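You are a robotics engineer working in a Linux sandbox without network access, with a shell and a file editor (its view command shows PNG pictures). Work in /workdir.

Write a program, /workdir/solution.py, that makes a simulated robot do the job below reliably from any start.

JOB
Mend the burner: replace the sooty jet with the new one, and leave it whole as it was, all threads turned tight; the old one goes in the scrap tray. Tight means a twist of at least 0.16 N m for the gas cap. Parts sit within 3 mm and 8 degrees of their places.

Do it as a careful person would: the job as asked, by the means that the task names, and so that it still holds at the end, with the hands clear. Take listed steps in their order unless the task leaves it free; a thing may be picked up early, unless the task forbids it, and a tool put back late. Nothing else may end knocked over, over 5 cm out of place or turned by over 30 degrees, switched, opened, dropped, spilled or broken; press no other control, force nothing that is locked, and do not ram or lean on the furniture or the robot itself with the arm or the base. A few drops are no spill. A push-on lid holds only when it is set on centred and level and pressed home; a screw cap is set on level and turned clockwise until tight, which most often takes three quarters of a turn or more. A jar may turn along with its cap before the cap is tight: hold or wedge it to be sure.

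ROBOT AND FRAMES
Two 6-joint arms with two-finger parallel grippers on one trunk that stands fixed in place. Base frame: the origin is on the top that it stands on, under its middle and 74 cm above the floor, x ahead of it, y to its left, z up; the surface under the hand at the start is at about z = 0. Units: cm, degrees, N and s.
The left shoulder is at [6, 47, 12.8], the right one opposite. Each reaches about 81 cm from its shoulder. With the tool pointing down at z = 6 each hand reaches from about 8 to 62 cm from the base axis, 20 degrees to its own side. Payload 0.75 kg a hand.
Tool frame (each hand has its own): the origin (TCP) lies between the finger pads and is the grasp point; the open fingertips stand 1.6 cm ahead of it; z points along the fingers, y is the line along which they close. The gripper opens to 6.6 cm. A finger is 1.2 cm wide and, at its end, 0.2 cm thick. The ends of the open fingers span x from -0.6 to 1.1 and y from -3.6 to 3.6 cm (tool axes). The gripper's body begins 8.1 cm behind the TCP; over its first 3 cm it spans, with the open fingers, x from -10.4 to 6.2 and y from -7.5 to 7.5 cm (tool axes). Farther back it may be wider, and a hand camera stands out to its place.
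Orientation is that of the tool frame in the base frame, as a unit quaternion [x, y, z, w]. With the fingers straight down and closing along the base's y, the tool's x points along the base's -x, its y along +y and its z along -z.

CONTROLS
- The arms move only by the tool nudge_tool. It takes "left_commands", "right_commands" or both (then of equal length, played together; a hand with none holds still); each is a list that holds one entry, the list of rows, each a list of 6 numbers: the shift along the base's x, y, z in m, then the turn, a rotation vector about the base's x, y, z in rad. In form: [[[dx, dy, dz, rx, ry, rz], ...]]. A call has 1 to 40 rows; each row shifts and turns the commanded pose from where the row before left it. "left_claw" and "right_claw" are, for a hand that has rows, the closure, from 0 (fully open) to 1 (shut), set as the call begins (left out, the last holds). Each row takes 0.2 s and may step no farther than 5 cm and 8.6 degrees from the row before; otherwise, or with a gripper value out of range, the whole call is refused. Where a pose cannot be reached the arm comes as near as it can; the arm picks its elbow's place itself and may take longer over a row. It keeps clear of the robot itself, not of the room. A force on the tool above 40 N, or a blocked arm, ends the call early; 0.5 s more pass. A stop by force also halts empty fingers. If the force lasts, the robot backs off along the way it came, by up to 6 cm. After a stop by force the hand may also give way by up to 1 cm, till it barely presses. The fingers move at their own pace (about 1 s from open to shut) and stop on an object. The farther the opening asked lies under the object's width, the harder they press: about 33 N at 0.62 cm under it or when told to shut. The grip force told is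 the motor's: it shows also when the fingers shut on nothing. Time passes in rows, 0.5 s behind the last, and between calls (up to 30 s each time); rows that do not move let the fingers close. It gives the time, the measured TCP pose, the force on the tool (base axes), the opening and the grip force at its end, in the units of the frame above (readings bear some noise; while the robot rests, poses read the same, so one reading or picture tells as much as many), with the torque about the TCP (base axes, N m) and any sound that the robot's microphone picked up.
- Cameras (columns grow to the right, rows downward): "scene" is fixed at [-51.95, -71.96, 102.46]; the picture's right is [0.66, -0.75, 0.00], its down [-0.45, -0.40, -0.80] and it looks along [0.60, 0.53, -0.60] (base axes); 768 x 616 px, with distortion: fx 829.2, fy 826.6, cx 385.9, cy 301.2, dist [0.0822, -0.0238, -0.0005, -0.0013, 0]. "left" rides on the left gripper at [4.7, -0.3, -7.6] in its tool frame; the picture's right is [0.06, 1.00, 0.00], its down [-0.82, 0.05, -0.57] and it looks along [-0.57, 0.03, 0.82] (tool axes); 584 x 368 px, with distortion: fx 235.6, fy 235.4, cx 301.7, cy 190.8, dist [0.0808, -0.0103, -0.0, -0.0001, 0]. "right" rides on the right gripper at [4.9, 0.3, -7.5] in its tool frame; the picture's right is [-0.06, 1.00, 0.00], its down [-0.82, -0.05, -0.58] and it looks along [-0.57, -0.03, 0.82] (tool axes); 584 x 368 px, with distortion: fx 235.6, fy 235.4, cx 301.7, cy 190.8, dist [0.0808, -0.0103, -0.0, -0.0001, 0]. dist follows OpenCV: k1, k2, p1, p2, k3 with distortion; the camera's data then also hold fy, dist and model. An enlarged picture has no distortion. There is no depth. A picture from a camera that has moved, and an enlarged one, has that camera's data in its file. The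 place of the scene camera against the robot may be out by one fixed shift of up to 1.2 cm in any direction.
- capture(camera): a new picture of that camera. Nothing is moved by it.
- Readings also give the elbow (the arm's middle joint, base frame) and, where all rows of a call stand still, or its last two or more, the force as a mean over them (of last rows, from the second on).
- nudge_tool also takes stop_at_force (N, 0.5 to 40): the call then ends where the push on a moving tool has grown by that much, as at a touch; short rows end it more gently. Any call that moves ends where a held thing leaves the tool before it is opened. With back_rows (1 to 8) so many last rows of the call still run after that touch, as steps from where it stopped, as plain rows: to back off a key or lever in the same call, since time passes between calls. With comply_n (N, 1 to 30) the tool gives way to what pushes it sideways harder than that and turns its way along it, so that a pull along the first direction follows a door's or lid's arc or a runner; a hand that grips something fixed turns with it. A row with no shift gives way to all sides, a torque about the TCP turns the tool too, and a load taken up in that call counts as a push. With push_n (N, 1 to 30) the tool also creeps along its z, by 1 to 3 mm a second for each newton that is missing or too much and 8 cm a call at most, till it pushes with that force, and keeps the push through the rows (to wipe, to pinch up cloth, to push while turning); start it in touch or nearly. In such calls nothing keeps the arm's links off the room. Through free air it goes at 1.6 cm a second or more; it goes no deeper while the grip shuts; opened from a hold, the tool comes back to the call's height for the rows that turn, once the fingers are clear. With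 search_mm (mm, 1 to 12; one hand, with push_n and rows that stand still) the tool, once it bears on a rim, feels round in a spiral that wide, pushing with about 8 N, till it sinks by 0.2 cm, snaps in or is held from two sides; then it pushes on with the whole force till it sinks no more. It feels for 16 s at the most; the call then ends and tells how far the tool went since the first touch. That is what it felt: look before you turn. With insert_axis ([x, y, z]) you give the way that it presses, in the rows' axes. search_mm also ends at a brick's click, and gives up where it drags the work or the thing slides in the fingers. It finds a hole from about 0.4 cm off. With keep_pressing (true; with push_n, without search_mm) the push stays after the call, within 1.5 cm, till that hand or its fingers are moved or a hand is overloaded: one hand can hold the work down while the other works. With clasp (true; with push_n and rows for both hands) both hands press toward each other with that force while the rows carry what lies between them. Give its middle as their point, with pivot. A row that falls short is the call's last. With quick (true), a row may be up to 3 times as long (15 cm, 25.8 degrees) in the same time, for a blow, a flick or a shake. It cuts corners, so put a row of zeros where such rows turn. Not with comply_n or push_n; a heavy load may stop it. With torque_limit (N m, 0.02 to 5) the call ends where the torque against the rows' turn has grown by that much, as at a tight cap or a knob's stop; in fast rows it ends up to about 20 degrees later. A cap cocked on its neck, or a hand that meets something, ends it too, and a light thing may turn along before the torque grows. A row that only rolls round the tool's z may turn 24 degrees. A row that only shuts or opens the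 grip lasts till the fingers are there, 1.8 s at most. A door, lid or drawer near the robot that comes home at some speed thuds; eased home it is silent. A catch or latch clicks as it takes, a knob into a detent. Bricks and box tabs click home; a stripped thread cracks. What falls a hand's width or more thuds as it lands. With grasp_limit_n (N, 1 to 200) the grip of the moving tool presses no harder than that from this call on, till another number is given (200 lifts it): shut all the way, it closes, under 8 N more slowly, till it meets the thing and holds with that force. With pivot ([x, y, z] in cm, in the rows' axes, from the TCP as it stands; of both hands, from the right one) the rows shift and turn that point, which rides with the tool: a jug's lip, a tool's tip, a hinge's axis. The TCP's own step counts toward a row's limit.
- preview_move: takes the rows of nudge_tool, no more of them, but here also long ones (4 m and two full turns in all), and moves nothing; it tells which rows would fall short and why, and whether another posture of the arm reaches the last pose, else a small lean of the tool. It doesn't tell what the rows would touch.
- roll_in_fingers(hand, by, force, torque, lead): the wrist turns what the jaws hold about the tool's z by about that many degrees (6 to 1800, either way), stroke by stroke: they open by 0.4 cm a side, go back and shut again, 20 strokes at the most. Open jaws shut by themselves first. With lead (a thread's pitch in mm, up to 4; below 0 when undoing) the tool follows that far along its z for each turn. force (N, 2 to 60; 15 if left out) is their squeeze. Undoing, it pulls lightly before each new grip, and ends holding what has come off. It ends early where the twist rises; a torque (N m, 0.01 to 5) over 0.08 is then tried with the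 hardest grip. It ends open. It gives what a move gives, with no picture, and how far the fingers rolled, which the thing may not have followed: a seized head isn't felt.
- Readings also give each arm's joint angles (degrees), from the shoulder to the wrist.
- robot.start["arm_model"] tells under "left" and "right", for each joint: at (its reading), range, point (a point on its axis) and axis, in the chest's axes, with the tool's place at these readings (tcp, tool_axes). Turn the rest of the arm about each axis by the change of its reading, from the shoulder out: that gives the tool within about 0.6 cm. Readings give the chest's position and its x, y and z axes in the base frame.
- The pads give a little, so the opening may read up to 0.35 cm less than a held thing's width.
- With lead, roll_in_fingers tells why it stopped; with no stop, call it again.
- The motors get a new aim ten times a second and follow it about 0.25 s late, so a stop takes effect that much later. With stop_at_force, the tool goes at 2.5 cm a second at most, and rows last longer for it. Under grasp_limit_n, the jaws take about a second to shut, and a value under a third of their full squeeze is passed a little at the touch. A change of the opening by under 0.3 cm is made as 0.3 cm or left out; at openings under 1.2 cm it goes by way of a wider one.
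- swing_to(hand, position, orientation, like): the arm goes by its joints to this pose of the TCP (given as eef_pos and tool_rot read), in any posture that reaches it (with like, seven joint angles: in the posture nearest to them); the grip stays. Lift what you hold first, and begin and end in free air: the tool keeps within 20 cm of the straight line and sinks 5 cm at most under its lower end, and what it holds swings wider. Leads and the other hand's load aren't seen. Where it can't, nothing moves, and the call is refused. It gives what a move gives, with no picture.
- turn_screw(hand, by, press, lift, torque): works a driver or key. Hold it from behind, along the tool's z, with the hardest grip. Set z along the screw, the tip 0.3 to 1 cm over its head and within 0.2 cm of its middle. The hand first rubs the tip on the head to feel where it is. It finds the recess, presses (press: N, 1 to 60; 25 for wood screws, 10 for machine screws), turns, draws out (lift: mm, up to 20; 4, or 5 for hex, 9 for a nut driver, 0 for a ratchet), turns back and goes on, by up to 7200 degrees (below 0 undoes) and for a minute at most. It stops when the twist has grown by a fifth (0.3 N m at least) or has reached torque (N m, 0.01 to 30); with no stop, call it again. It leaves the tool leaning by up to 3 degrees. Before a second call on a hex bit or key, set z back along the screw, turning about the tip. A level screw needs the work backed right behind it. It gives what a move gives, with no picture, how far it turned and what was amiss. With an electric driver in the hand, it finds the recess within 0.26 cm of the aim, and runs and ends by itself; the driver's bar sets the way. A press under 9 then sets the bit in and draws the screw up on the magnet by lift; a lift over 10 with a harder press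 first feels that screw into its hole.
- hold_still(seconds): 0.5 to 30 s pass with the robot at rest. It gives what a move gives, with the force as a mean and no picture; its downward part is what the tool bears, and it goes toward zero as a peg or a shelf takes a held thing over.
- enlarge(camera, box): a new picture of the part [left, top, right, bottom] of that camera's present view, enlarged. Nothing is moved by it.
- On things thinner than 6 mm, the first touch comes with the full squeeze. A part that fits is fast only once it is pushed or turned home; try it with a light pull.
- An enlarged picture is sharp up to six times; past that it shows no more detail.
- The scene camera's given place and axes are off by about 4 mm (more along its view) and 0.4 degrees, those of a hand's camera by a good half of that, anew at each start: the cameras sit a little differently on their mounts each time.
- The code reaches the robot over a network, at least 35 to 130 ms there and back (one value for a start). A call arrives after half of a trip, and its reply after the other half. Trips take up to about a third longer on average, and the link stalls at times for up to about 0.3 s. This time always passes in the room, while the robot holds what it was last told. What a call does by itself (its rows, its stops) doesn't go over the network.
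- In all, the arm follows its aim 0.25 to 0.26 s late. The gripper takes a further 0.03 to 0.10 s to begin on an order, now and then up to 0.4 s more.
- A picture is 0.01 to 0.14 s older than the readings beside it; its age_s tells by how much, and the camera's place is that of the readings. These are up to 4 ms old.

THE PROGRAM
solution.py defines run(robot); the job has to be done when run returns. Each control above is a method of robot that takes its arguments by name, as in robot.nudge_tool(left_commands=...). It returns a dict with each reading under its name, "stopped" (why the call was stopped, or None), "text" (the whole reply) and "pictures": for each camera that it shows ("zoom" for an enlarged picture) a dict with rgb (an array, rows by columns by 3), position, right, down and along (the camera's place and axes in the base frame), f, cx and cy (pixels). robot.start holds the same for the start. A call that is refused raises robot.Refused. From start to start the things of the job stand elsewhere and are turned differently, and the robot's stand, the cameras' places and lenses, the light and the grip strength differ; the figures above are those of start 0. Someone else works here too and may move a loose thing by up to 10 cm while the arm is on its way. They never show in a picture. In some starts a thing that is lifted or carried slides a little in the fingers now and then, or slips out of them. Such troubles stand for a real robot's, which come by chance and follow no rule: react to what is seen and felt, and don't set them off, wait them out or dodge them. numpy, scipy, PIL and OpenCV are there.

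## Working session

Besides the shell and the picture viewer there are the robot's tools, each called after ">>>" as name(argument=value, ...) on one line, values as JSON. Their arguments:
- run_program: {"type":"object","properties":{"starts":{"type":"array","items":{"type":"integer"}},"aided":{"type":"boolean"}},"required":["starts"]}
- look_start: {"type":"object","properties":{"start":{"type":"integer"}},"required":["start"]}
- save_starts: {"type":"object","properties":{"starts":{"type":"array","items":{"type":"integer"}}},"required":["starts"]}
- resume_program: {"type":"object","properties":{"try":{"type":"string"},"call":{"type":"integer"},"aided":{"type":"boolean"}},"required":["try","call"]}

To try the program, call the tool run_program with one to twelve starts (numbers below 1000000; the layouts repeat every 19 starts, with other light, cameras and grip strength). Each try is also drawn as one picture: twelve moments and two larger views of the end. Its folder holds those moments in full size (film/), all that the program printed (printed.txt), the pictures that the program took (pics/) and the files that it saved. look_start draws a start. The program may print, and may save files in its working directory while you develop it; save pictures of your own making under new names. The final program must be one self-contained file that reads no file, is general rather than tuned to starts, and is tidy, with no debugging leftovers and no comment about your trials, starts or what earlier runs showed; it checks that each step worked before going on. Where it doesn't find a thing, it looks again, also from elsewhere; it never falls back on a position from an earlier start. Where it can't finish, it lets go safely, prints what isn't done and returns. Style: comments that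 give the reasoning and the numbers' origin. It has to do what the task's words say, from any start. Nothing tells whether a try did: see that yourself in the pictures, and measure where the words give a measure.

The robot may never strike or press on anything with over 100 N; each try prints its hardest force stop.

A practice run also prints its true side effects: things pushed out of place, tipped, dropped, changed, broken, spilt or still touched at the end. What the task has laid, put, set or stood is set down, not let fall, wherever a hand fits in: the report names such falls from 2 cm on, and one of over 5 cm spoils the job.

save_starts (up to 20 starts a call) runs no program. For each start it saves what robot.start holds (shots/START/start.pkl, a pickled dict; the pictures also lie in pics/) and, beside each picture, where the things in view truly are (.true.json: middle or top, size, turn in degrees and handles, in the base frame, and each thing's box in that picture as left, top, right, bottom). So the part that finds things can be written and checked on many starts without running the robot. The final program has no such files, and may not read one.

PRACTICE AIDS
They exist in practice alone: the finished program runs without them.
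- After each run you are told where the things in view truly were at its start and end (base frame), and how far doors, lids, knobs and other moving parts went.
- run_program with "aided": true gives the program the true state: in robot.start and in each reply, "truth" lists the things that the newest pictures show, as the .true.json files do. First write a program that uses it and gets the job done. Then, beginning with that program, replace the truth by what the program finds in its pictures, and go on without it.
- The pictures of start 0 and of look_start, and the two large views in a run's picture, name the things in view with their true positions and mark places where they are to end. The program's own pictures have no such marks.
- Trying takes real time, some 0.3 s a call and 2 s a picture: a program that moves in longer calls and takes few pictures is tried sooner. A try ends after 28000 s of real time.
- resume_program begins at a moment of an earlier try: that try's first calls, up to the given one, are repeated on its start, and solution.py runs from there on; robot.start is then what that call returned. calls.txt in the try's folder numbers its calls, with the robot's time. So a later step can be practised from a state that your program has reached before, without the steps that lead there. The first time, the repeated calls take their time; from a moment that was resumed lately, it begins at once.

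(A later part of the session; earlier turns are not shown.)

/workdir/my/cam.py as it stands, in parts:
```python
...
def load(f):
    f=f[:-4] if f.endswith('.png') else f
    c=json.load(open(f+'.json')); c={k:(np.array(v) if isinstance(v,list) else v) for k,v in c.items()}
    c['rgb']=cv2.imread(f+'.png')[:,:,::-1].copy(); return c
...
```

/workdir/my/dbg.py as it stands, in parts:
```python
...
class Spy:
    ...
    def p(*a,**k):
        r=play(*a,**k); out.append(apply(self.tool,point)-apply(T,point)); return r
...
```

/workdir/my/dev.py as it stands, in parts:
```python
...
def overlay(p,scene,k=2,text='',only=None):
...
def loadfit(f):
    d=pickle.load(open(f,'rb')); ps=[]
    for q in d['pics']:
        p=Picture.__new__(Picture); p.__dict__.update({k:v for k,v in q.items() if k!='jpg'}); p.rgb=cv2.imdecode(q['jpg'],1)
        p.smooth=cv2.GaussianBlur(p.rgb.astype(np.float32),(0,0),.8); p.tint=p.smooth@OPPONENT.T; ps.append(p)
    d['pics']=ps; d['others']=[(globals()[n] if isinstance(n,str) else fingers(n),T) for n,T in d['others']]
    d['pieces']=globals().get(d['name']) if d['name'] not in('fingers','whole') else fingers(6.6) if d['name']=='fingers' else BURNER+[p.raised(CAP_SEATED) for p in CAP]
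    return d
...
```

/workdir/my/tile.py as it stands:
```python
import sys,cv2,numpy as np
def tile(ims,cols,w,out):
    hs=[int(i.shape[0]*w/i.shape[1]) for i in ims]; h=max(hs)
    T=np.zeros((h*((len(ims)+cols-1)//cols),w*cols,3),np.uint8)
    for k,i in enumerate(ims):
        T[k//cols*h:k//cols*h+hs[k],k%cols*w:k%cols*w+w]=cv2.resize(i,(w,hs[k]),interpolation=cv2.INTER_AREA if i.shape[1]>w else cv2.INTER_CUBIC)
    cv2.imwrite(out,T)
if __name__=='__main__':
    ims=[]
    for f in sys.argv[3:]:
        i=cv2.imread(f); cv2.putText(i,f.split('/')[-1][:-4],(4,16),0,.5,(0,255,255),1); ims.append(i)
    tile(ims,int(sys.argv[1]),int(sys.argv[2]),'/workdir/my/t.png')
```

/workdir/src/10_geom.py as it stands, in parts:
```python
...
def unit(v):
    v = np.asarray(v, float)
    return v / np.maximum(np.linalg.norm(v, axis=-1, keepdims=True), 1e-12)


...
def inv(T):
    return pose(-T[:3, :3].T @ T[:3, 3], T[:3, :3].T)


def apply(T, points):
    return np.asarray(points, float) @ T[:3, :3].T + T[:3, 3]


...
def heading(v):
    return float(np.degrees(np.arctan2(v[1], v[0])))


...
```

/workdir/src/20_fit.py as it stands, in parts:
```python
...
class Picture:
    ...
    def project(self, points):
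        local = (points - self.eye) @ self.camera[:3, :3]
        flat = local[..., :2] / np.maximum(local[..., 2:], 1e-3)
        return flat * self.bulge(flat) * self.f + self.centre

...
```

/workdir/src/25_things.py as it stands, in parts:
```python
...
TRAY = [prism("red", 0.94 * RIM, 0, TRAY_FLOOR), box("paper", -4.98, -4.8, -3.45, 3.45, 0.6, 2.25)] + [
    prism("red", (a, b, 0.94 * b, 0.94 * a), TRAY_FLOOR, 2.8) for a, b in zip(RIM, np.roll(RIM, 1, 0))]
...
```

```bash
cd /workdir && python3 my/sum.py runs/033_* | cut -c1-200
```

```text
===== runs/033_start48
  17.3 #15   fit6 fingers sup 0.71 at [22.96 20.68 29.71] moved [ 0.3   0.05 -1.04]
  89.5 #57 SNAP survey
 207.6 #110   fit31 FILTER sup 0.74 at [ 27.46 -26.27   7.65] moved [-0.05 -0.06 -0.36]
 250.2 #134   grasp right slant -60 spread 1.40 lean 21 side 0 [ 50.  55.  43.  18.  77. -79.] 
 358.5 #178     nudge r 4 {'stop_at_force': 1} F [-0. -1. -0.] Tz -0.04 op 1.43 STOP  2 : the force on the tool changed by as much as was asked; the commanded pose now lies on the row's line
 359.8 #179     hold_ r 0 {'seconds': 0.8} F [ 0. -0. -1.] Tz 0.02 op 1.43 
 483.8 #231     nudge l 40 {'torque_limit': 0.1} F [ 3. -7.  4.] Tz -0.17 op 3.08 STOP  29 : the torque grew by the amount asked
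   tighten Tz 0.08 0.12 0.19 0.18 0.21 0.2 0.25 0.24 0.25 0.25 0.28 0.29 0.29 0.28 0.27 0.34 0.28 0.35 0.33 0.34 0.35 0.36 0.33 0.35 0.35 0.35 0.37 0.38 0.38 0.4 0.32 0.37 0.45
   cap yaw 83.0@16.4 124.0@16.2 163.0@16.1 -146.0@16.0 -145.0@16.0 -111.0@15.8 -110.0@15.8 100.0@15.8 99.0@15.8 98.0@15.8 97.0@15.8 96.0@15.8 95.0@15.8 94.0@15.8 93.0@15.8 92.0@15.8 91.0@15.8 90.0@15.
 546.5 #280 > seek scrap tray
===== runs/033_start50
 103.7 #57 SNAP survey
 280.8 #138   grasp right slant -80 spread 1.40 lean 4 side 0 [ 91.   9. 122.  -5.  49. 115.] 
 417.2 #208     nudge r 2 {'push_n': 6, 'search_mm': 3, } F [ 0. -1. -1.] Tz -0.01 op 3.04 STOP  2 : it sank and bears again, or is held from two sides the right tool went since the first to
 418.6 #209     hold_ r 0 {'seconds': 0.8} F [ 0. -2. -1.] Tz 0.0 op 3.04 
 504.4 #239     nudge r 40 {'torque_limit': 0.1} F [ 0. -0. -1.] Tz -0.12 op 3.1 STOP  27 : the torque grew by the amount asked
   tighten Tz 0.09 0.21 0.24 0.31 0.29 0.28 0.31 0.31 0.29 0.33 0.39 0.37 0.34 0.39 0.37 0.38 0.39 0.4 0.33 0.34 0.34 0.48
   cap yaw 48.0@16.4 91.0@16.2 132.0@16.1 172.0@16.0 173.0@16.0 -145.0@15.8 -144.0@15.8 61.0@15.8 60.0@15.8 59.0@15.8 58.0@15.8 57.0@15.8 55.0@15.8 54.0@15.8 52.0@15.8 51.0@15.8 50.0@15.8 49.0@15.8 48
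 550.5 #274 > seek scrap tray
 556.6 #279   fit73 TRAY sup 0.71 at [22.06 22.85  1.78] moved [0.06 2.05 0.28]
===== runs/033_start51
  13.0 #9   fit2 fingers sup 0.75 at [ 20.66 -24.77  29.02] moved [ 0.2   0.49 -1.42]
 123.3 #71 SNAP survey
 302.4 #152   grasp right slant -90 spread 1.40 lean 8 side 0 [  75.   11.  120.   -8.   44. -135.] 
 431.3 #213     nudge r 2 {'push_n': 6, 'search_mm': 3, } F [-2. -3. -2.] Tz -0.01 op 3.04 STOP  2 : it sank and bears again, or is held from two sides the right tool went since the first to
 432.6 #214     hold_ r 0 {'seconds': 0.8} F [-1. -4. -0.] Tz 0.02 op 3.04 
 517.0 #243     nudge r 40 {'torque_limit': 0.1} F [-2. -3.  1.] Tz -0.17 op 3.08 STOP  29 : the torque grew by the amount asked
   tighten Tz 0.11 0.17 0.17 0.07 0.05 0.13 0.15 0.18 0.23 0.21 0.21 0.25 0.28 0.22 0.24 0.28 0.27 0.25 0.29 0.3 0.29 0.32 0.31 0.3 0.35 0.36 0.33 0.31 0.36 0.35 0.34 0.39 0.37 0.38 0.37 0.36 0.38 0.4
   cap yaw 31.0@16.4 32.0@16.4 76.0@16.2 77.0@16.2 118.0@16.1 121.0@16.1 166.0@16.0 167.0@16.0 -153.0@15.8 -152.0@15.8 49.0@15.8 48.0@15.8 47.0@15.8 46.0@15.8 45.0@15.8 44.0@15.8 43.0@15.8 42.0@15.8 4
 586.8 #298 > seek scrap tray
===== runs/033_start52
  84.4 #49 SNAP survey
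 184.3 #88     nudge r 8  F [ 5. 13. 10.] Tz -0.01 op 0.0 STOP  6 : the held thing left the tool
 185.6 #89     hold_ r 0 {'seconds': 0.8} F [ 5. 12.  8.] Tz -0.03 op 0.0 
 185.6 #89 > find_again gas cap
 280.9 #144   grasp right slant -80 spread 1.40 lean 3 side 0 [ 59. -14. 149.  10.  42. -54.] 
 373.4 #197     nudge r 17  F [2. 2. 1.] Tz -0.0 op 0.0 STOP  6 : the held thing left the tool
 374.7 #198     hold_ r 0 {'seconds': 0.8} F [1. 1. 0.] Tz -0.01 op 0.0 
 374.7 #198 > find_again gas cap
 374.7 #198 > seek gas cap
 508.5 #252     nudge r 40 {'torque_limit': 0.1} F [2. 5. 5.] Tz -0.22 op 3.06 STOP  37 : the torque grew by the amount asked
   tighten Tz 0.22 0.25 0.28 0.24 0.25 0.27 0.28 0.33 0.32 0.35 0.32 0.33 0.34 0.35 0.38 0.39 0.39 0.36 0.32 0.37 0.36 0.39 0.38 0.42
   cap yaw 37.0@16.4 77.0@16.3 78.0@16.3 119.0@16.1 166.0@16.0 -154.0@15.9 -152.0@15.9 6.0@15.8 5.0@15.8 4.0@15.8 3.0@15.8 2.0@15.8 1.0@15.8 0.0@15.8 -1.0@15.8 -2.0@15.8 -3.0@15.8 -4.0@15.8 -5.0@15.8 
 558.8 #290 > seek scrap tray
===== runs/033_start53
  94.1 #60 SNAP survey
 275.4 #147     nudge r 21  F [ 1. -1.  0.] Tz -0.02 op 0.0 STOP  8 : the held thing left the tool
 276.8 #148     hold_ r 0 {'seconds': 0.8} F [ 1. -1. -1.] Tz -0.01 op 0.0 
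 276.8 #148 > find_again new jet
 276.8 #148 > seek new jet
 283.1 #154   grasp right slant -90 spread 1.40 lean 9 side 0 [  85.  -11.  147.  -14.   39. -128.] 
 407.0 #217     nudge r 2 {'push_n': 6, 'search_mm': 3, } F [-0. -2. -3.] Tz -0.03 op 3.07 STOP  2 : it sank and bears again, or is held from two sides the right tool went since the first to
 408.4 #218     hold_ r 0 {'seconds': 0.8} F [-2. -2. -1.] Tz -0.02 op 3.07 
 490.5 #247     nudge r 40 {'torque_limit': 0.1} F [-1. -2. -0.] Tz -0.12 op 3.12 STOP  28 : the torque grew by the amount asked
   tighten Tz 0.19 0.24 0.22 0.22 0.25 0.26 0.29 0.26 0.29 0.32 0.32 0.35 0.34 0.3 0.34 0.3 0.35 0.3 0.31 0.4 0.35 0.42 0.46
   cap yaw 44.0@16.4 86.0@16.2 131.0@16.1 168.0@16.0 -141.0@15.8 58.0@15.8 57.0@15.8 56.0@15.8 55.0@15.8 54.0@15.8 53.0@15.8 52.0@15.8 51.0@15.8 50.0@15.8 49.0@15.8 48.0@15.8 47.0@15.8 46.0@15.8 45.0@
 533.6 #282 > seek scrap tray
===== runs/033_start54
  88.2 #49 SNAP survey
 347.6 #168     nudge r 2 {'push_n': 6, 'search_mm': 3, } F [-0. -2. -1.] Tz 0.01 op 1.41 STOP  2 : it sank and bears again, or is held from two sides the right tool went since the first tou
 349.0 #169     hold_ r 0 {'seconds': 0.8} F [-0. -1. -0.] Tz 0.02 op 1.41 
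 407.6 #200     nudge r 2 {'push_n': 6, 'search_mm': 3, } F [-1. -1. -0.] Tz 0.01 op 3.08 STOP  2 : it sank and bears again, or is held from two sides the right tool went since the first tou
 409.1 #201     hold_ r 0 {'seconds': 0.8} F [ 0. -1. -0.] Tz 0.07 op 3.08 
 503.8 #233     nudge r 40 {'torque_limit': 0.1} F [-1. -1. -2.] Tz -0.18 op 3.08 STOP  27 : the torque grew by the amount asked
   tighten Tz 0.11 0.24 0.26 0.26 0.28 0.3 0.28 0.33 0.31 0.36 0.3 0.36 0.36 0.37 0.33 0.31 0.37 0.37 0.36 0.35 0.41 0.37 0.5
   cap yaw 42.0@16.4 43.0@16.4 84.0@16.2 85.0@16.2 129.0@16.1 169.0@16.0 -148.0@15.8 57.0@15.8 56.0@15.8 55.0@15.8 54.0@15.8 53.0@15.8 52.0@15.8 51.0@15.8 50.0@15.8 49.0@15.8 48.0@15.8 47.0@15.8 46.0@
 548.9 #268 > seek scrap tray
===== runs/033_start55
  86.9 #53 SNAP survey
 242.8 #129   grasp right slant -70 spread 1.40 lean 12 side 0 [ 46.   3. 131. -14.  41.  80.] 
 429.4 #216     nudge r 40 {'torque_limit': 0.1} F [-4. -6.  1.] Tz -0.22 op 3.08 STOP  28 : the torque grew by the amount asked
   tighten Tz 0.19 0.23 0.26 0.24 0.26 0.24 0.27 0.29 0.3 0.29 0.33 0.33 0.33 0.38 0.32 0.33 0.34 0.36 0.39 0.33 0.33 0.35 0.47
   cap yaw 40.0@16.4 80.0@16.2 81.0@16.2 124.0@16.1 162.0@16.0 -157.0@15.8 -156.0@15.8 54.0@15.8 53.0@15.8 52.0@15.8 51.0@15.8 50.0@15.8 49.0@15.8 48.0@15.8 47.0@15.8 46.0@15.8 45.0@15.8 43.0@15.8 42.
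 472.2 #251 > seek scrap tray
 479.1 #256   fit63 TRAY sup 0.74 at [26.74 27.83  1.65] moved [-0.46  2.63  0.15]
===== runs/033_start56
  86.7 #49 SNAP survey
 275.2 #127   fit31 TRAY sup 0.39 at [22.43 37.88  1.47] moved [ 0.13 -0.14 -0.27]
 275.2 #127 > seek scrap tray
 278.9 #131   fit32 TRAY sup 0.59 at [22.76 38.12  1.57] moved [ 1.56 -1.48  0.07]
 283.9 #133   fit34 TRAY sup 0.46 at [23.71 39.38  1.53] moved [-0.58 -0.21  0.01]
 283.9 #133 > seek scrap tray
 287.5 #137   fit35 TRAY sup 0.61 at [22.67 38.09  1.61] moved [ 1.07 -1.91  0.11]
 287.5 #137   fit36 TRAY sup 0.70 at [24.21 39.58  1.51] moved [ 2.61 -0.42  0.01]
 292.9 #139   fit37 TRAY sup 0.32 at [24.09 39.43  1.51] moved [-0.12 -0.15  0.  ]
 292.9 #139 > seek scrap tray
 296.4 #143   fit38 TRAY sup 0.63 at [22.66 38.12  1.61] moved [ 1.06 -1.88  0.11]
 296.4 #143   fit39 TRAY sup 0.74 at [22.67 38.12  1.61] moved [ 1.07 -1.88  0.11]
 445.0 #216     nudge l 2 {'push_n': 6, 'search_mm': 3, } F [-3. 10. -6.] Tz 0.01 op 3.13 STOP  2 : it sank and bears again, or is held from two sides the left tool went since the first touc
 446.4 #217     hold_ l 0 {'seconds': 0.8} F [-4.  8. -5.] Tz 0.01 op 3.13 
 528.4 #246     nudge l 40 {'torque_limit': 0.1} F [-1.  3. -0.] Tz -0.16 op 3.08 STOP  26 : the torque grew by the amount asked
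   tighten Tz 0.12 0.24 0.24 0.14 0.09 0.14 0.11 0.14 0.15 0.2 0.25 0.3 0.31 0.26 0.3 0.32 0.29 0.32 0.33 0.34 0.36 0.33 0.36 0.34 0.38 0.35 0.37 0.34 0.36 0.36 0.38 0.41 0.45
   cap yaw 76.0@16.4 116.0@16.2 117.0@16.2 152.0@16.1 154.0@16.1 -153.0@16.0 -151.0@16.0 -123.0@15.8 -121.0@15.8 87.0@15.8 86.0@15.8 85.0@15.8 84.0@15.8 83.0@15.8 82.0@15.8 81.0@15.8 80.0@15.8 79.0@15
 581.8 #291 > seek scrap tray
===== runs/033_start57
  92.6 #56 SNAP survey
 275.0 #137   grasp right slant -90 spread 1.40 lean 23 side 14 [ 71.  20. 108. -10.  29. 162.] 
 350.7 #174   fit50 NEW_JET sup 0.74 at [26.89  1.72 12.82] moved [ 0.03 -0.08  0.02]
 377.8 #180     nudge r 2 {'push_n': 6, 'search_mm': 3, } F [2. 2. 4.] Tz -0.01 op 1.42 STOP  2 : it sank and bears again, or is held from two sides the right tool went since the first touch
 379.2 #181     hold_ r 0 {'seconds': 0.8} F [3. 4. 3.] Tz -0.02 op 1.42 
 387.4 #189   fit57 NEW_JET sup 0.76 at [26.84  1.85 12.84] moved [-0.02  0.06  0.04]
 527.6 #240     nudge l 40 {'torque_limit': 0.1} F [-1.  2.  0.] Tz -0.18 op 3.07 STOP  28 : the torque grew by the amount asked
   tighten Tz 0.06 0.18 0.21 0.24 0.23 0.25 0.26 0.28 0.26 0.3 0.28 0.3 0.32 0.32 0.35 0.33 0.33 0.38 0.37 0.34 0.38 0.38 0.37 0.35 0.41 0.39 0.54
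   cap yaw 80.0@16.4 118.0@16.2 156.0@16.1 157.0@16.1 -152.0@16.0 -151.0@16.0 -120.0@15.8 -119.0@15.8 99.0@15.8 98.0@15.8 97.0@15.8 96.0@15.8 95.0@15.8 94.0@15.8 93.0@15.8 92.0@15.8 91.0@15.8 90.0@15.
 572.1 #279 > seek scrap tray
===== runs/033_start58
  89.9 #53 SNAP survey
 383.5 #194     nudge l 2 {'push_n': 6, 'search_mm': 3, } F [  7. -13.   9.] Tz 0.01 op 3.05 STOP  2 : it sank and bears again, or is held from two sides the left tool went since the first t
 384.8 #195     hold_ l 0 {'seconds': 0.8} F [  7. -12.   9.] Tz 0.04 op 3.05 
 466.2 #226     nudge l 40 {'torque_limit': 0.1} F [-2.  1.  0.] Tz -0.15 op 3.12 STOP  38 : the torque grew by the amount asked
   tighten Tz 0.15 0.31 0.33 0.31 0.32 0.32 0.35 0.33 0.34 0.32 0.12 0.1 0.11 0.18 0.17 0.2 0.14 0.19 0.22 0.26 0.21 0.2 0.28 0.27 0.29 0.29 0.35 0.29 0.41 0.31 0.34 0.36 0.36 0.36 0.38 0.38 0.36 0.3 
   cap yaw 74.0@16.4 75.0@16.4 124.0@16.3 123.0@16.3 155.0@16.1 154.0@16.1 155.0@16.1 -169.0@16.0 -167.0@16.0 -117.0@15.9 58.0@15.8 57.0@15.8 56.0@15.8 55.0@15.8 54.0@15.8 53.0@15.8 52.0@15.8 51.0@15.
 526.6 #281 > seek scrap tray
===== runs/033_start59
  88.8 #51 SNAP survey
 266.8 #131   grasp right slant -80 spread 0.65 lean 30 side -30 [ 22.  10. 127.  10.  70. 108.] 
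 276.9 #135   fit35 NEW_JET sup 0.73 at [ 25.08 -36.99   0.63] moved [ 0.01 -0.03  0.01]
 474.3 #223     nudge r 40 {'torque_limit': 0.1} F [-0. -2. -2.] Tz -0.2 op 3.07 STOP  27 : the torque grew by the amount asked
   tighten Tz 0.22 0.3 0.32 0.29 0.29 0.29 0.35 0.32 0.36 0.33 0.34 0.34 0.36 0.36 0.4 0.38 0.36 0.39 0.35 0.41 0.6
   cap yaw 79.0@16.4 120.0@16.2 163.0@16.1 164.0@16.1 -156.0@16.0 -155.0@16.0 -114.0@15.8 -113.0@15.8 91.0@15.8 90.0@15.8 89.0@15.8 88.0@15.8 87.0@15.8 86.0@15.8 85.0@15.8 84.0@15.8 83.0@15.8 82.0@15.
 532.6 #260 > seek scrap tray
 539.7 #265   fit64 TRAY sup 0.74 at [21.59 28.32  1.63] moved [-0.81  2.32  0.13]
===== runs/033_start60
  93.2 #54 SNAP survey
 248.9 #120   fit30 FILTER sup 0.16 at [ 38.43 -42.29   0.95] moved [-1.57 -0.23 -0.41]
 248.9 #120 > find_again gas filter
 248.9 #120 > seek gas filter
 254.0 #125   grasp right slant -90 spread 1.40 lean 0 side 0 [  7.   8. 123.   6.  50.  -0.] STAGE
 281.1 #139   grasp right slant -60 spread 0.65 lean 30 side 0 [ 24.   7. 131. -39.  42. 104.] 
 323.1 #154     nudge r 4 {'stop_at_force': 1} F [-1.  0.  1.] Tz 0.01 op 1.41 STOP  2 : the force on the tool changed by as much as was asked; the commanded pose now lies on the row's line,
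 324.5 #155     hold_ r 0 {'seconds': 0.8} F [0. 1. 0.] Tz -0.0 op 1.41 
 464.5 #221     nudge r 2 {'push_n': 6, 'search_mm': 3, } F [0. 4. 3.] Tz 0.0 op 1.41 STOP  2 : it sank and bears again, or is held from two sides the right tool went since the first touch: 
 465.8 #222     hold_ r 0 {'seconds': 0.8} F [1. 4. 3.] Tz 0.03 op 1.41 
 519.2 #248     nudge l 2 {'push_n': 6, 'search_mm': 3, } F [-2.  2. -1.] Tz 0.02 op 3.1 STOP  2 : it sank and bears again, or is held from two sides the left tool went since the first touch
 520.5 #249     hold_ l 0 {'seconds': 0.8} F [-1.  4. -2.] Tz -0.01 op 3.1 
 608.4 #279     nudge l 40 {'torque_limit': 0.1} F [  3. -10.   5.] Tz -0.2 op 3.07 STOP  30 : the torque grew by the amount asked
   tighten Tz 0.14 0.1 0.13 0.18 0.09 0.16 0.21 0.21 0.2 0.21 0.23 0.23 0.26 0.25 0.25 0.26 0.28 0.31 0.26 0.3 0.32 0.35 0.32 0.37 0.31 0.34 0.36 0.35 0.35 0.39 0.41 0.35 0.37 0.36 0.35 0.43
   cap yaw 68.0@16.4 69.0@16.4 113.0@16.2 152.0@16.1 155.0@16.1 -157.0@16.0 -156.0@16.0 -119.0@15.8 -117.0@15.8 86.0@15.8 85.0@15.8 84.0@15.8 83.0@15.8 82.0@15.8 81.0@15.8 80.0@15.8 79.0@15.8 78.0@15.
 662.3 #327 > seek scrap tray
```

```bash
cd /workdir && ls runs/033_start56 | grep TRAY | tr '\n' ' '; python3 my/tile.py 3 584 runs/033_start56/fit0{31,32,34,36,37,39}a_TRAY.jpg; grep -n "TRAY" runs/033_start56/log.txt | cut -c1-160; grep -n -B28 -A12 "find_again gas filter" runs/033_start60/log.txt | cut -c1-220
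```

```text
fit016a_TRAY.jpg fit031a_TRAY.jpg fit032a_TRAY.jpg fit033a_TRAY.jpg fit034a_TRAY.jpg fit035a_TRAY.jpg fit036a_TRAY.jpg fit037a_TRAY.jpg fit038a_TRAY.jpg fit039a_TRAY.jpg fit040a_TRAY.jpg fit073a_TRAY.jpg 78:  86.7 #49   fit16 TRAY sup 0.96 at [22.3  38.02  1.73] moved [-0.1  -0.38  0.23] rot [ 0.  -0.1  0. ] z [-0. -0.  1.] 0.2s
236: 275.2 #127   fit31 TRAY sup 0.39 at [22.43 37.88  1.47] moved [ 0.13 -0.14 -0.27] rot [ 0.  -0.  -1.6] z [-0. -0.  1.] 0.3s
241: 278.9 #131   fit32 TRAY sup 0.59 at [22.76 38.12  1.57] moved [ 1.56 -1.48  0.07] rot [-0.   0.  -0.2] z [0. 0. 1.] 0.2s
242: 278.9 #131   fit33 TRAY sup 0.82 at [24.29 39.59  1.52] moved [ 3.09 -0.01  0.02] rot [  -0.    -0.  -105.6] z [0. 0. 1.] 1.6s
246: 283.9 #133   fit34 TRAY sup 0.46 at [23.71 39.38  1.53] moved [-0.58 -0.21  0.01] rot [ 0.  -0.   0.4] z [0. 0. 1.] 0.3s
253: 287.5 #137   fit35 TRAY sup 0.61 at [22.67 38.09  1.61] moved [ 1.07 -1.91  0.11] rot [-0.1  0.  -0.1] z [0. 0. 1.] 0.3s
254: 287.5 #137   fit36 TRAY sup 0.70 at [24.21 39.58  1.51] moved [ 2.61 -0.42  0.01] rot [  -0.    -0.  -105.3] z [0. 0. 1.] 1.7s
258: 292.9 #139   fit37 TRAY sup 0.32 at [24.09 39.43  1.51] moved [-0.12 -0.15  0.  ] rot [-0.   0.   0.4] z [0. 0. 1.] 0.3s
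263: 296.4 #143   fit38 TRAY sup 0.63 at [22.66 38.12  1.61] moved [ 1.06 -1.88  0.11] rot [-0.1  0.  -0.1] z [0. 0. 1.] 0.2s
264: 296.4 #143   fit39 TRAY sup 0.74 at [22.67 38.12  1.61] moved [ 1.07 -1.88  0.11] rot [  0.    0.1 164.9] z [0. 0. 1.] 1.6s
268: 301.8 #145   fit40 TRAY sup 1.00 at [22.29 38.02  1.45] moved [-0.38 -0.1  -0.16] rot [0.1 0.  0.1] z [0. 0. 1.] 0.3s
549: 586.1 #295   fit73 TRAY sup 0.96 at [22.2  38.15  1.61] moved [-0.6   2.55  0.11] rot [-0.   0.1 -0. ] z [0. 0. 1.] 0.2s
188- 228.7 #108     nudge r 2 {'right_claw': 1.0} F [ 3. 10. -1.] Tz 0.04 op 1.41 
189- 230.3 #109     truth gas filter [22.0, 2.1, 17.1] -90.0 0
190- 230.3 #109     nudge r 5  F [ -3. -10.  -7.] Tz -0.06 op 1.41 
191- 230.3 #109   glide miss [ 0.01  0.01  0.24  0.42 -0.11 -0.06]
192- 231.8 #110     truth gas filter [22.0, 2.0, 19.9] -90.0 0
193- 231.8 #110     nudge r 5  F [ -5. -21.  -8.] Tz 0.0 op 1.41 
194- 231.8 #110   glide miss [-0.   -0.06  0.25  0.51 -0.08 -0.32]
195- 231.8 #110 > put right
196- 237.7 #111     truth gas filter [22.3, -36.0, 8.4] 120.0 0
197- 237.7 #111     nudge r 26  F [-0.  1.  5.] Tz -0.0 op 1.41 
198- 237.7 #111   travel miss [ 0.06  0.13  0.5  -0.26  0.23 -0.11]
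199- 237.7 #112   fit27 RACK sup 0.92 at [ 22.13 -31.55   4.25] moved [0.02 0.2  0.01] rot [-0.  -0.   0.1] z [0. 0. 1.] 0.2s
200- 237.7 #113   fit28 FILTER sup 0.99 at [ 22.25 -36.82   8.58] moved [0.06 0.04 0.35] rot [0.  0.1 9.2] z [0.01 0.   1.  ] 0.2s
201- 241.1 #114     truth gas filter [40.2, -41.1, 4.1] 90.0 15
202- 241.1 #114     nudge r 10  F [-10.  -1.   2.] Tz -0.05 op 1.41 
203- 241.1 #114   travel miss [-0.08 -0.16  0.22 -0.41  0.47 -0.02]
204- 241.1 #115   fit29 FILTER sup 1.00 at [ 39.98 -41.92   4.1 ] moved [ 0.01 -0.   -0.02] rot [-2.1  0.1  7.3] z [-0.25  0.01  0.97] 0.1s
205- 243.8 #116     truth gas filter [40.3, -41.2, 2.3] 90.0 15
206- 243.8 #116     nudge r 9  F [1. 2. 6.] Tz -0.09 op 1.41 
207- 243.8 #116   home_in 0.3 [ 0.09 -0.02  0.13] rot [-0.3  0.1  0.1]
208- 245.4 #117     truth gas filter [40.2, -41.2, 1.3] 90.0 15
209- 245.4 #117     nudge r 5  F [1. 1. 6.] Tz -0.06 op 1.41 
210- 245.4 #117   glide miss [-0.02 -0.07  0.01 -0.19  0.13  0.34]
211- 246.6 #118     truth gas filter [38.6, -41.5, 0.8] 98.0 90
212- 246.6 #118     nudge r 2 {'right_claw': 0.49} F [2. 2. 5.] Tz 0.09 op 3.39 
213- 248.9 #119     nudge r 8  F [-0.  1. -9.] Tz -0.02 op 3.39 
214- 248.9 #119   glide miss [-0.05 -0.1  -0.01 -0.22  0.29 -0.07]
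215- 248.9 #120   fit30 FILTER sup 0.16 at [ 38.43 -42.29   0.95] moved [-1.57 -0.23 -0.41] rot [ 0.1 -0.  -0.5] z [-0.26  0.    0.97] 0.3s
216: 248.9 #120 > find_again gas filter
217- 248.9 #120 > seek gas filter
218- 251.8 #122     nudge r 8  F [ 3.  0. -8.] Tz -0.03 op 3.39 
219- 251.8 #122   travel miss [-0.04  0.03  0.04 -0.04 -0.06 -0.16]
220- 254.0 #124     nudge r 7  F [-10.  -0.   0.] Tz 0.03 op 3.39 
221- 254.0 #124   travel miss [-0.07  0.11  0.06  0.25 -0.3  -0.02]
222- 254.0 #125   fit31 FILTER sup 0.84 at [ 38.53 -42.35   0.37] moved [ 0.53  0.05 -0.41] rot [   0.1   -2.4 -173. ] z [-0.99 -0.12  0.  ] 1.1s
223- 254.0 #125 > pick gas filter
224- 254.0 #125   grasp right slant -90 spread 1.40 lean 0 side 0 [  7.   8. 123.   6.  50.  -0.] STAGE
225- 261.5 #126     nudge r 4  F [13.  1. -1.] Tz -0.08 op 3.39 
226- 261.5 #126   travel miss [-0.12 -0.09  0.04 -0.01  0.35 -0.13]
227- 262.5 #127     nudge r 2 {'right_claw': 0.55} F [12. -0. -2.] Tz -0.02 op 3.01 
228- 262.5 #128   fit32 FILTER sup 0.92 at [ 38.51 -42.34   0.43] moved [ 0.04  0.   -0.28] rot [ 3.2  0.9 -0.3] z [-0.99 -0.12  0.01] 0.4s
```

View /workdir/my/t.png

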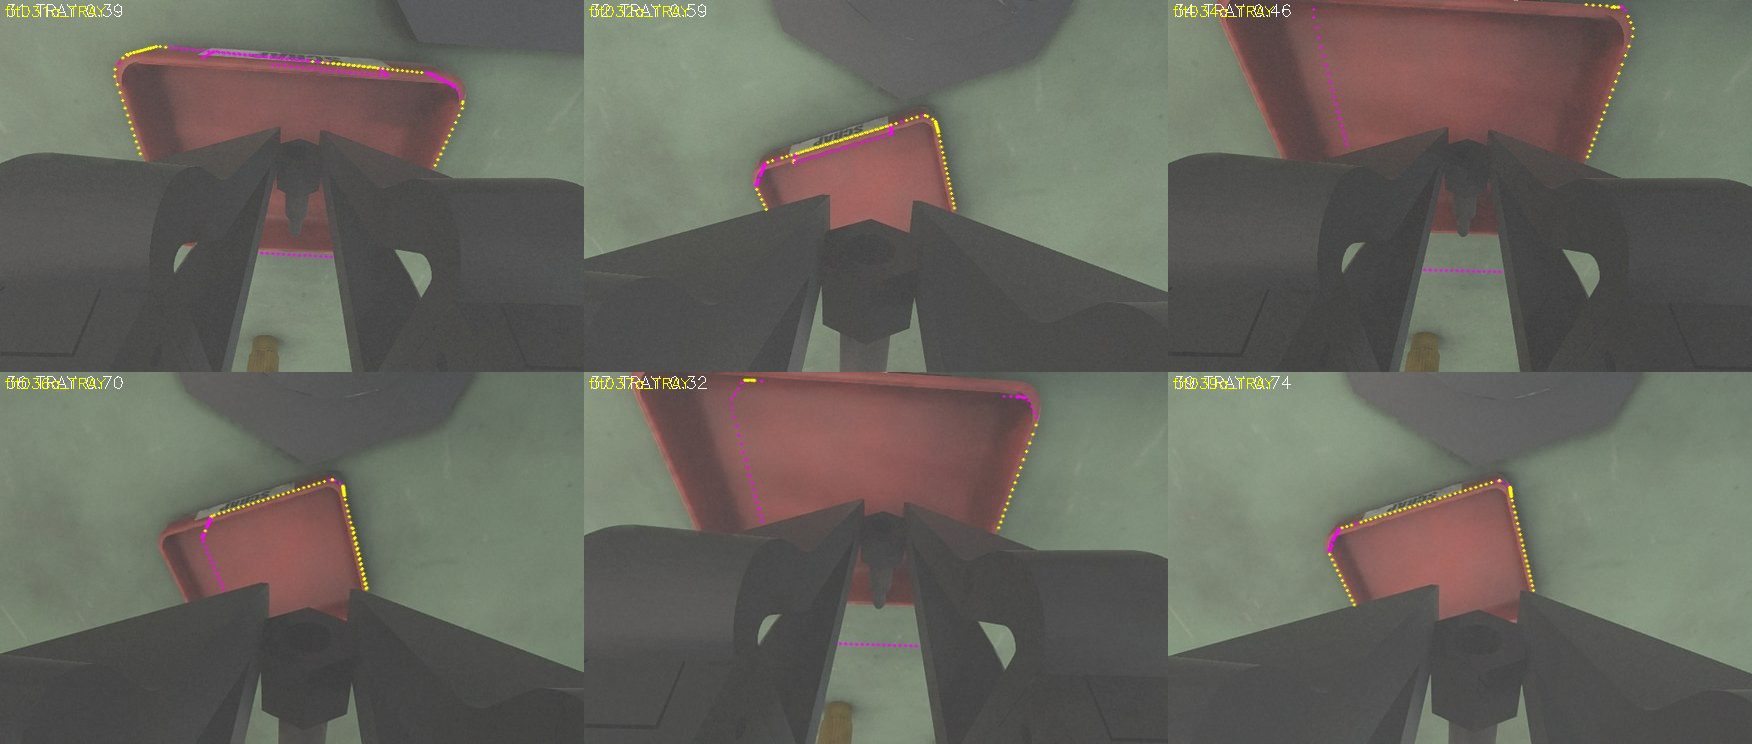

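```bash
cd /workdir && export OMP_NUM_THREADS=1; sed -n '/> tighten/,/SNAP put_cap_on/p' runs/033_start58/log.txt | grep -E "truth gas cap|nudge" | awk '/truth/{printf "[%s] ", $(NF-1)} /nudge/{for(i=1;i<=NF;i++) if($i=="Tz") printf "%s ", $(i+1)}'; echo; grep -E "truth gas cap|turn_cap|torque_limit|CAP sup" runs/033_start58/log.txt | sed -n '18,48p' | cut -c1-170
cat > my/t42.py <<'E'
from dev import *
ims=[]
for f in sorted(glob.glob('/workdir/runs/033_*/fit*a_TRAY.jpg')):
    d=loadfit(f.replace('a_TRAY.jpg','.pkl')); p=d['pics'][0]; T=d['pose']
    if d['support']<.85: continue
    e=apply(inv(T),p.eye)
    if e[0]<-8: 
        c=p.project(apply(T,[-4.9,0,1.4])); s=np.linalg.norm(p.project(apply(T,[-4.9,4,1.4]))-c)
        if s<70: continue
        im=overlay(p,[(TRAY,T)]+d['others'],3,only=1); x,y=(c*3).astype(int); h=int(s*3*1.5)
        crop=im[max(0,y-h//2):y+h//2,max(0,x-h):x+h]
        if crop.size==0: continue
        crop=cv2.resize(crop,(700,350)); cv2.putText(crop,str(e.round(0)),(5,20),0,.6,(255,255,255),1); ims.append(crop)
print(len(ims)); ims=ims[:6]
while len(ims)%2: ims.append(ims[0]*0)
cv2.imwrite('/workdir/my/t.png',np.vstack([np.hstack(ims[i:i+2]) for i in range(0,len(ims),2)]))
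E
cd my; python3 t42.py
```

```text
-0.0 -0.03 -0.03 0.04 0.15 0.31 [57.0] 0.33 [56.0] 0.31 0.32 [55.0] 0.32 0.35 [54.0] 0.33 0.34 0.32 0.12 0.1 0.11 0.18 0.17 0.2 0.14 0.19 0.22 0.26 0.21 0.2 0.28 0.27 0.29 0.29 [53.0] 0.35 0.29 0.41 0.31 [52.0] 0.34 0.36 [51.0] 0.36 0.36 [50.0] 0.38 0.38 [49.0] 0.36 [48.0] 0.3 [47.0] 0.38 0.36 0.41 0.39 0.42 0.01 -0.0 
 184.0 #91     truth gas cap [10.4, 18.1, 3.9] 53.0 0
 185.4 #92     truth gas cap [10.3, 18.2, 3.1] 53.0 0
 188.5 #95   fit21 CAP sup 1.00 at [ 9.94 18.04  3.11] moved [-0.06  0.01  0.01] rot [-0.3  0.  -1.2] z [0. 0. 1.] 0.3s
 350.6 #181   fit52 CAP sup 1.00 at [ 9.92 18.05  3.13] moved [-0.02  0.01  0.01] rot [-0.1  0.  -0. ] z [0. 0. 1.] 0.4s
 357.4 #184     truth gas cap [10.2, 18.3, 3.7] 54.0 0
 359.0 #185     truth gas cap [10.1, 18.3, 5.7] 53.0 0
 362.4 #186     truth gas cap [26.7, 2.0, 21.9] 73.0 0
 362.4 #188   fit54 CAP sup 0.98 at [26.45  2.07 21.9 ] moved [-0.   -0.01 -0.05] rot [-0.1 -0.3  1.8] z [-0. -0.  1.] 0.2s
 365.4 #189     truth gas cap [27.1, 1.8, 19.6] 73.0 1
 368.2 #190     truth gas cap [26.9, 2.0, 20.1] 73.0 0
 370.7 #191     truth gas cap [27.0, 2.0, 20.1] 73.0 0
 373.3 #192     truth gas cap [26.8, 2.0, 17.0] 73.0 1
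 373.3 #193   fit55 CAP sup 0.99 at [26.55  2.04 17.02] moved [ 0.01 -0.01 -0.02] rot [ 0.   0.  -0.1] z [-0.01  0.01  1.  ] 0.1s
 383.5 #194     truth gas cap [27.0, 2.0, 16.4] 74.0 0
 387.7 #199   fit57 CAP sup 0.99 at [26.74  2.07 16.36] moved [0.01 0.01 0.01] rot [-0.  -0.   3.3] z [-0.  0.  1.] 0.2s
 390.7 #202   fit59 CAP sup 0.96 at [26.71  2.09 16.42] moved [-0.03  0.02  0.06] rot [ 0.1 -0.1 -4.8] z [-0. -0.  1.] 0.2s
 390.7 #202 > turn_cap
 409.0 #209     truth gas cap [27.0, 2.0, 16.4] 75.0 0
 412.8 #210     truth gas cap [27.0, 2.0, 16.3] 124.0 0
 412.8 #210     nudge l 16 {'torque_limit': 0.1} F [ 2. -2. -4.] Tz 0.09 op 3.07 
 414.0 #211     truth gas cap [27.0, 2.0, 16.3] 123.0 0
 424.9 #214     truth gas cap [27.0, 2.0, 16.1] 155.0 0
 424.9 #214     nudge l 16 {'torque_limit': 0.1} F [ 6. -8.  1.] Tz 0.06 op 3.07 
 426.2 #215     truth gas cap [27.0, 2.0, 16.1] 154.0 0
 432.1 #217     truth gas cap [27.0, 2.0, 16.1] 155.0 0
 437.0 #218     truth gas cap [27.0, 2.0, 16.0] -169.0 0
 437.0 #218     nudge l 16 {'torque_limit': 0.1} F [ 11. -16.   8.] Tz 0.05 op 3.14 
 443.9 #221     truth gas cap [27.0, 2.0, 16.0] -167.0 0
 450.4 #222     truth gas cap [27.0, 2.0, 15.9] -117.0 0
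 450.4 #222     nudge l 16 {'torque_limit': 0.1} F [ 1. -2. -0.] Tz 0.06 op 3.07 
 466.2 #226     truth gas cap [27.0, 2.0, 15.8] 58.0 0
0Traceback (most recent call last):
  File "/workdir/my/t42.py", line 16, in <module>
    cv2.imwrite('/workdir/my/t.png',np.vstack([np.hstack(ims[i:i+2]) for i in range(0,len(ims),2)]))
                                    ~~~~~~~~~^^^^^^^^^^^^^^^^^^^^^^^^^^^^^^^^^^^^^^^^^^^^^^^^^^^^^^
    return _nx.concatenate(arrs, 0, dtype=dtype, casting=casting)
           ~~~~~~~~~~~~~~~^^^^^^^^^^^^^^^^^^^^^^^^^^^^^^^^^^^^^^^
ValueError: need at least one array to concatenate
```

View /workdir/my/t.png

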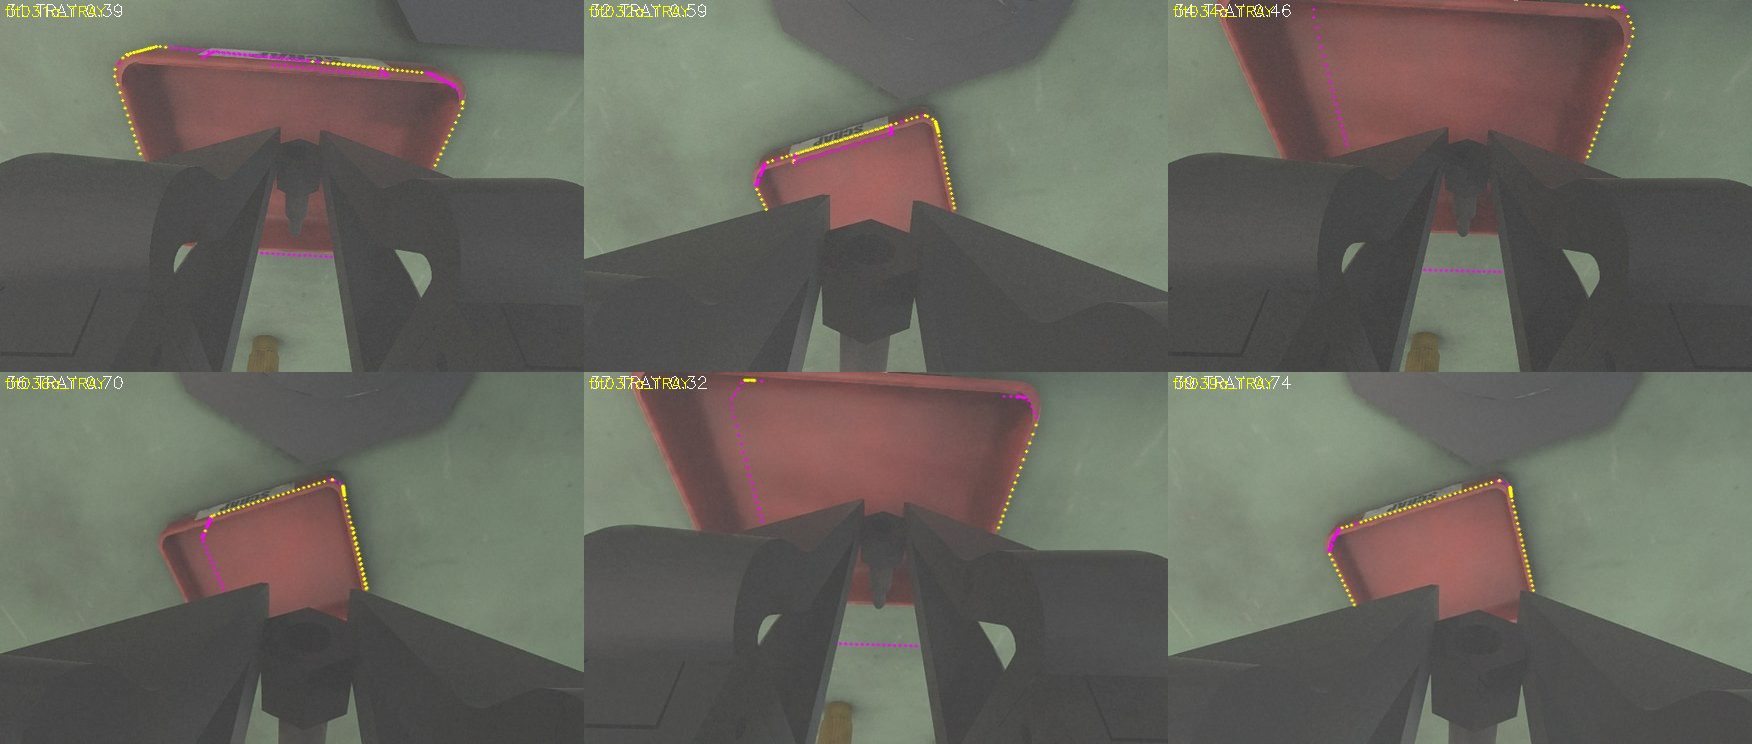

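```bash
cd /workdir/my && export OMP_NUM_THREADS=1; cat > t42.py <<'E'
from dev import *
rows=[]
for f in sorted(glob.glob('/workdir/runs/0[23]*/fit*a_TRAY.jpg')):
    g=f.replace('a_TRAY.jpg','.pkl')
    if not os.path.exists(g): continue
    d=pickle.load(open(g,'rb'))
    if d['support']<.7: continue
    e=apply(inv(d['pose']),d['pics'][0]['camera'][:3,3]); v=e-[-4.9,0,1.4]
    if e[0]<-5.5 and abs(heading(d['pose'][:,0]))<5: rows.append((d['pics'][0]['f'][0]/np.linalg.norm(v)*(-unit(v)[0])**.5,g,e))
rows.sort(key=lambda r:-r[0]); print(len(rows),[(round(r[0]),r[2].round()) for r in rows[:8]])
ims=[]
for _,g,e in rows[:6]:
    d=loadfit(g); p=d['pics'][0]; T=d['pose']
    c=p.project(apply(T,[-4.9,0,1.4])); s=np.linalg.norm(p.project(apply(T,[-4.9,4,1.4]))-c)
    im=overlay(p,[(TRAY,T)]+d['others'],3,only=1); im=cv2.copyMakeBorder(im,900,900,900,900,0); x,y=(c*3).astype(int)+900; h=int(s*3*1.7)
    crop=cv2.resize(im[y-h*2//3:y+h*2//3,x-h:x+h],(600,400)); cv2.putText(crop,str(e.round(0)),(5,20),0,.6,(255,255,255),1); ims.append(crop)
cv2.imwrite('/workdir/my/t.png',np.vstack([np.hstack(ims[i:i+3]) for i in range(0,len(ims),3)]))
E
python3 t42.py
```

```text
56 [(14, array([-9.,  0., 12.])), (13, array([-31., -11.,  24.])), (13, array([-9., -0., 12.])), (13, array([-8.,  0., 12.])), (13, array([-8.,  0., 12.])), (13, array([-8., -0., 12.])), (13, array([-8., -0., 12.])), (13, array([-8., -0., 12.]))]
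```

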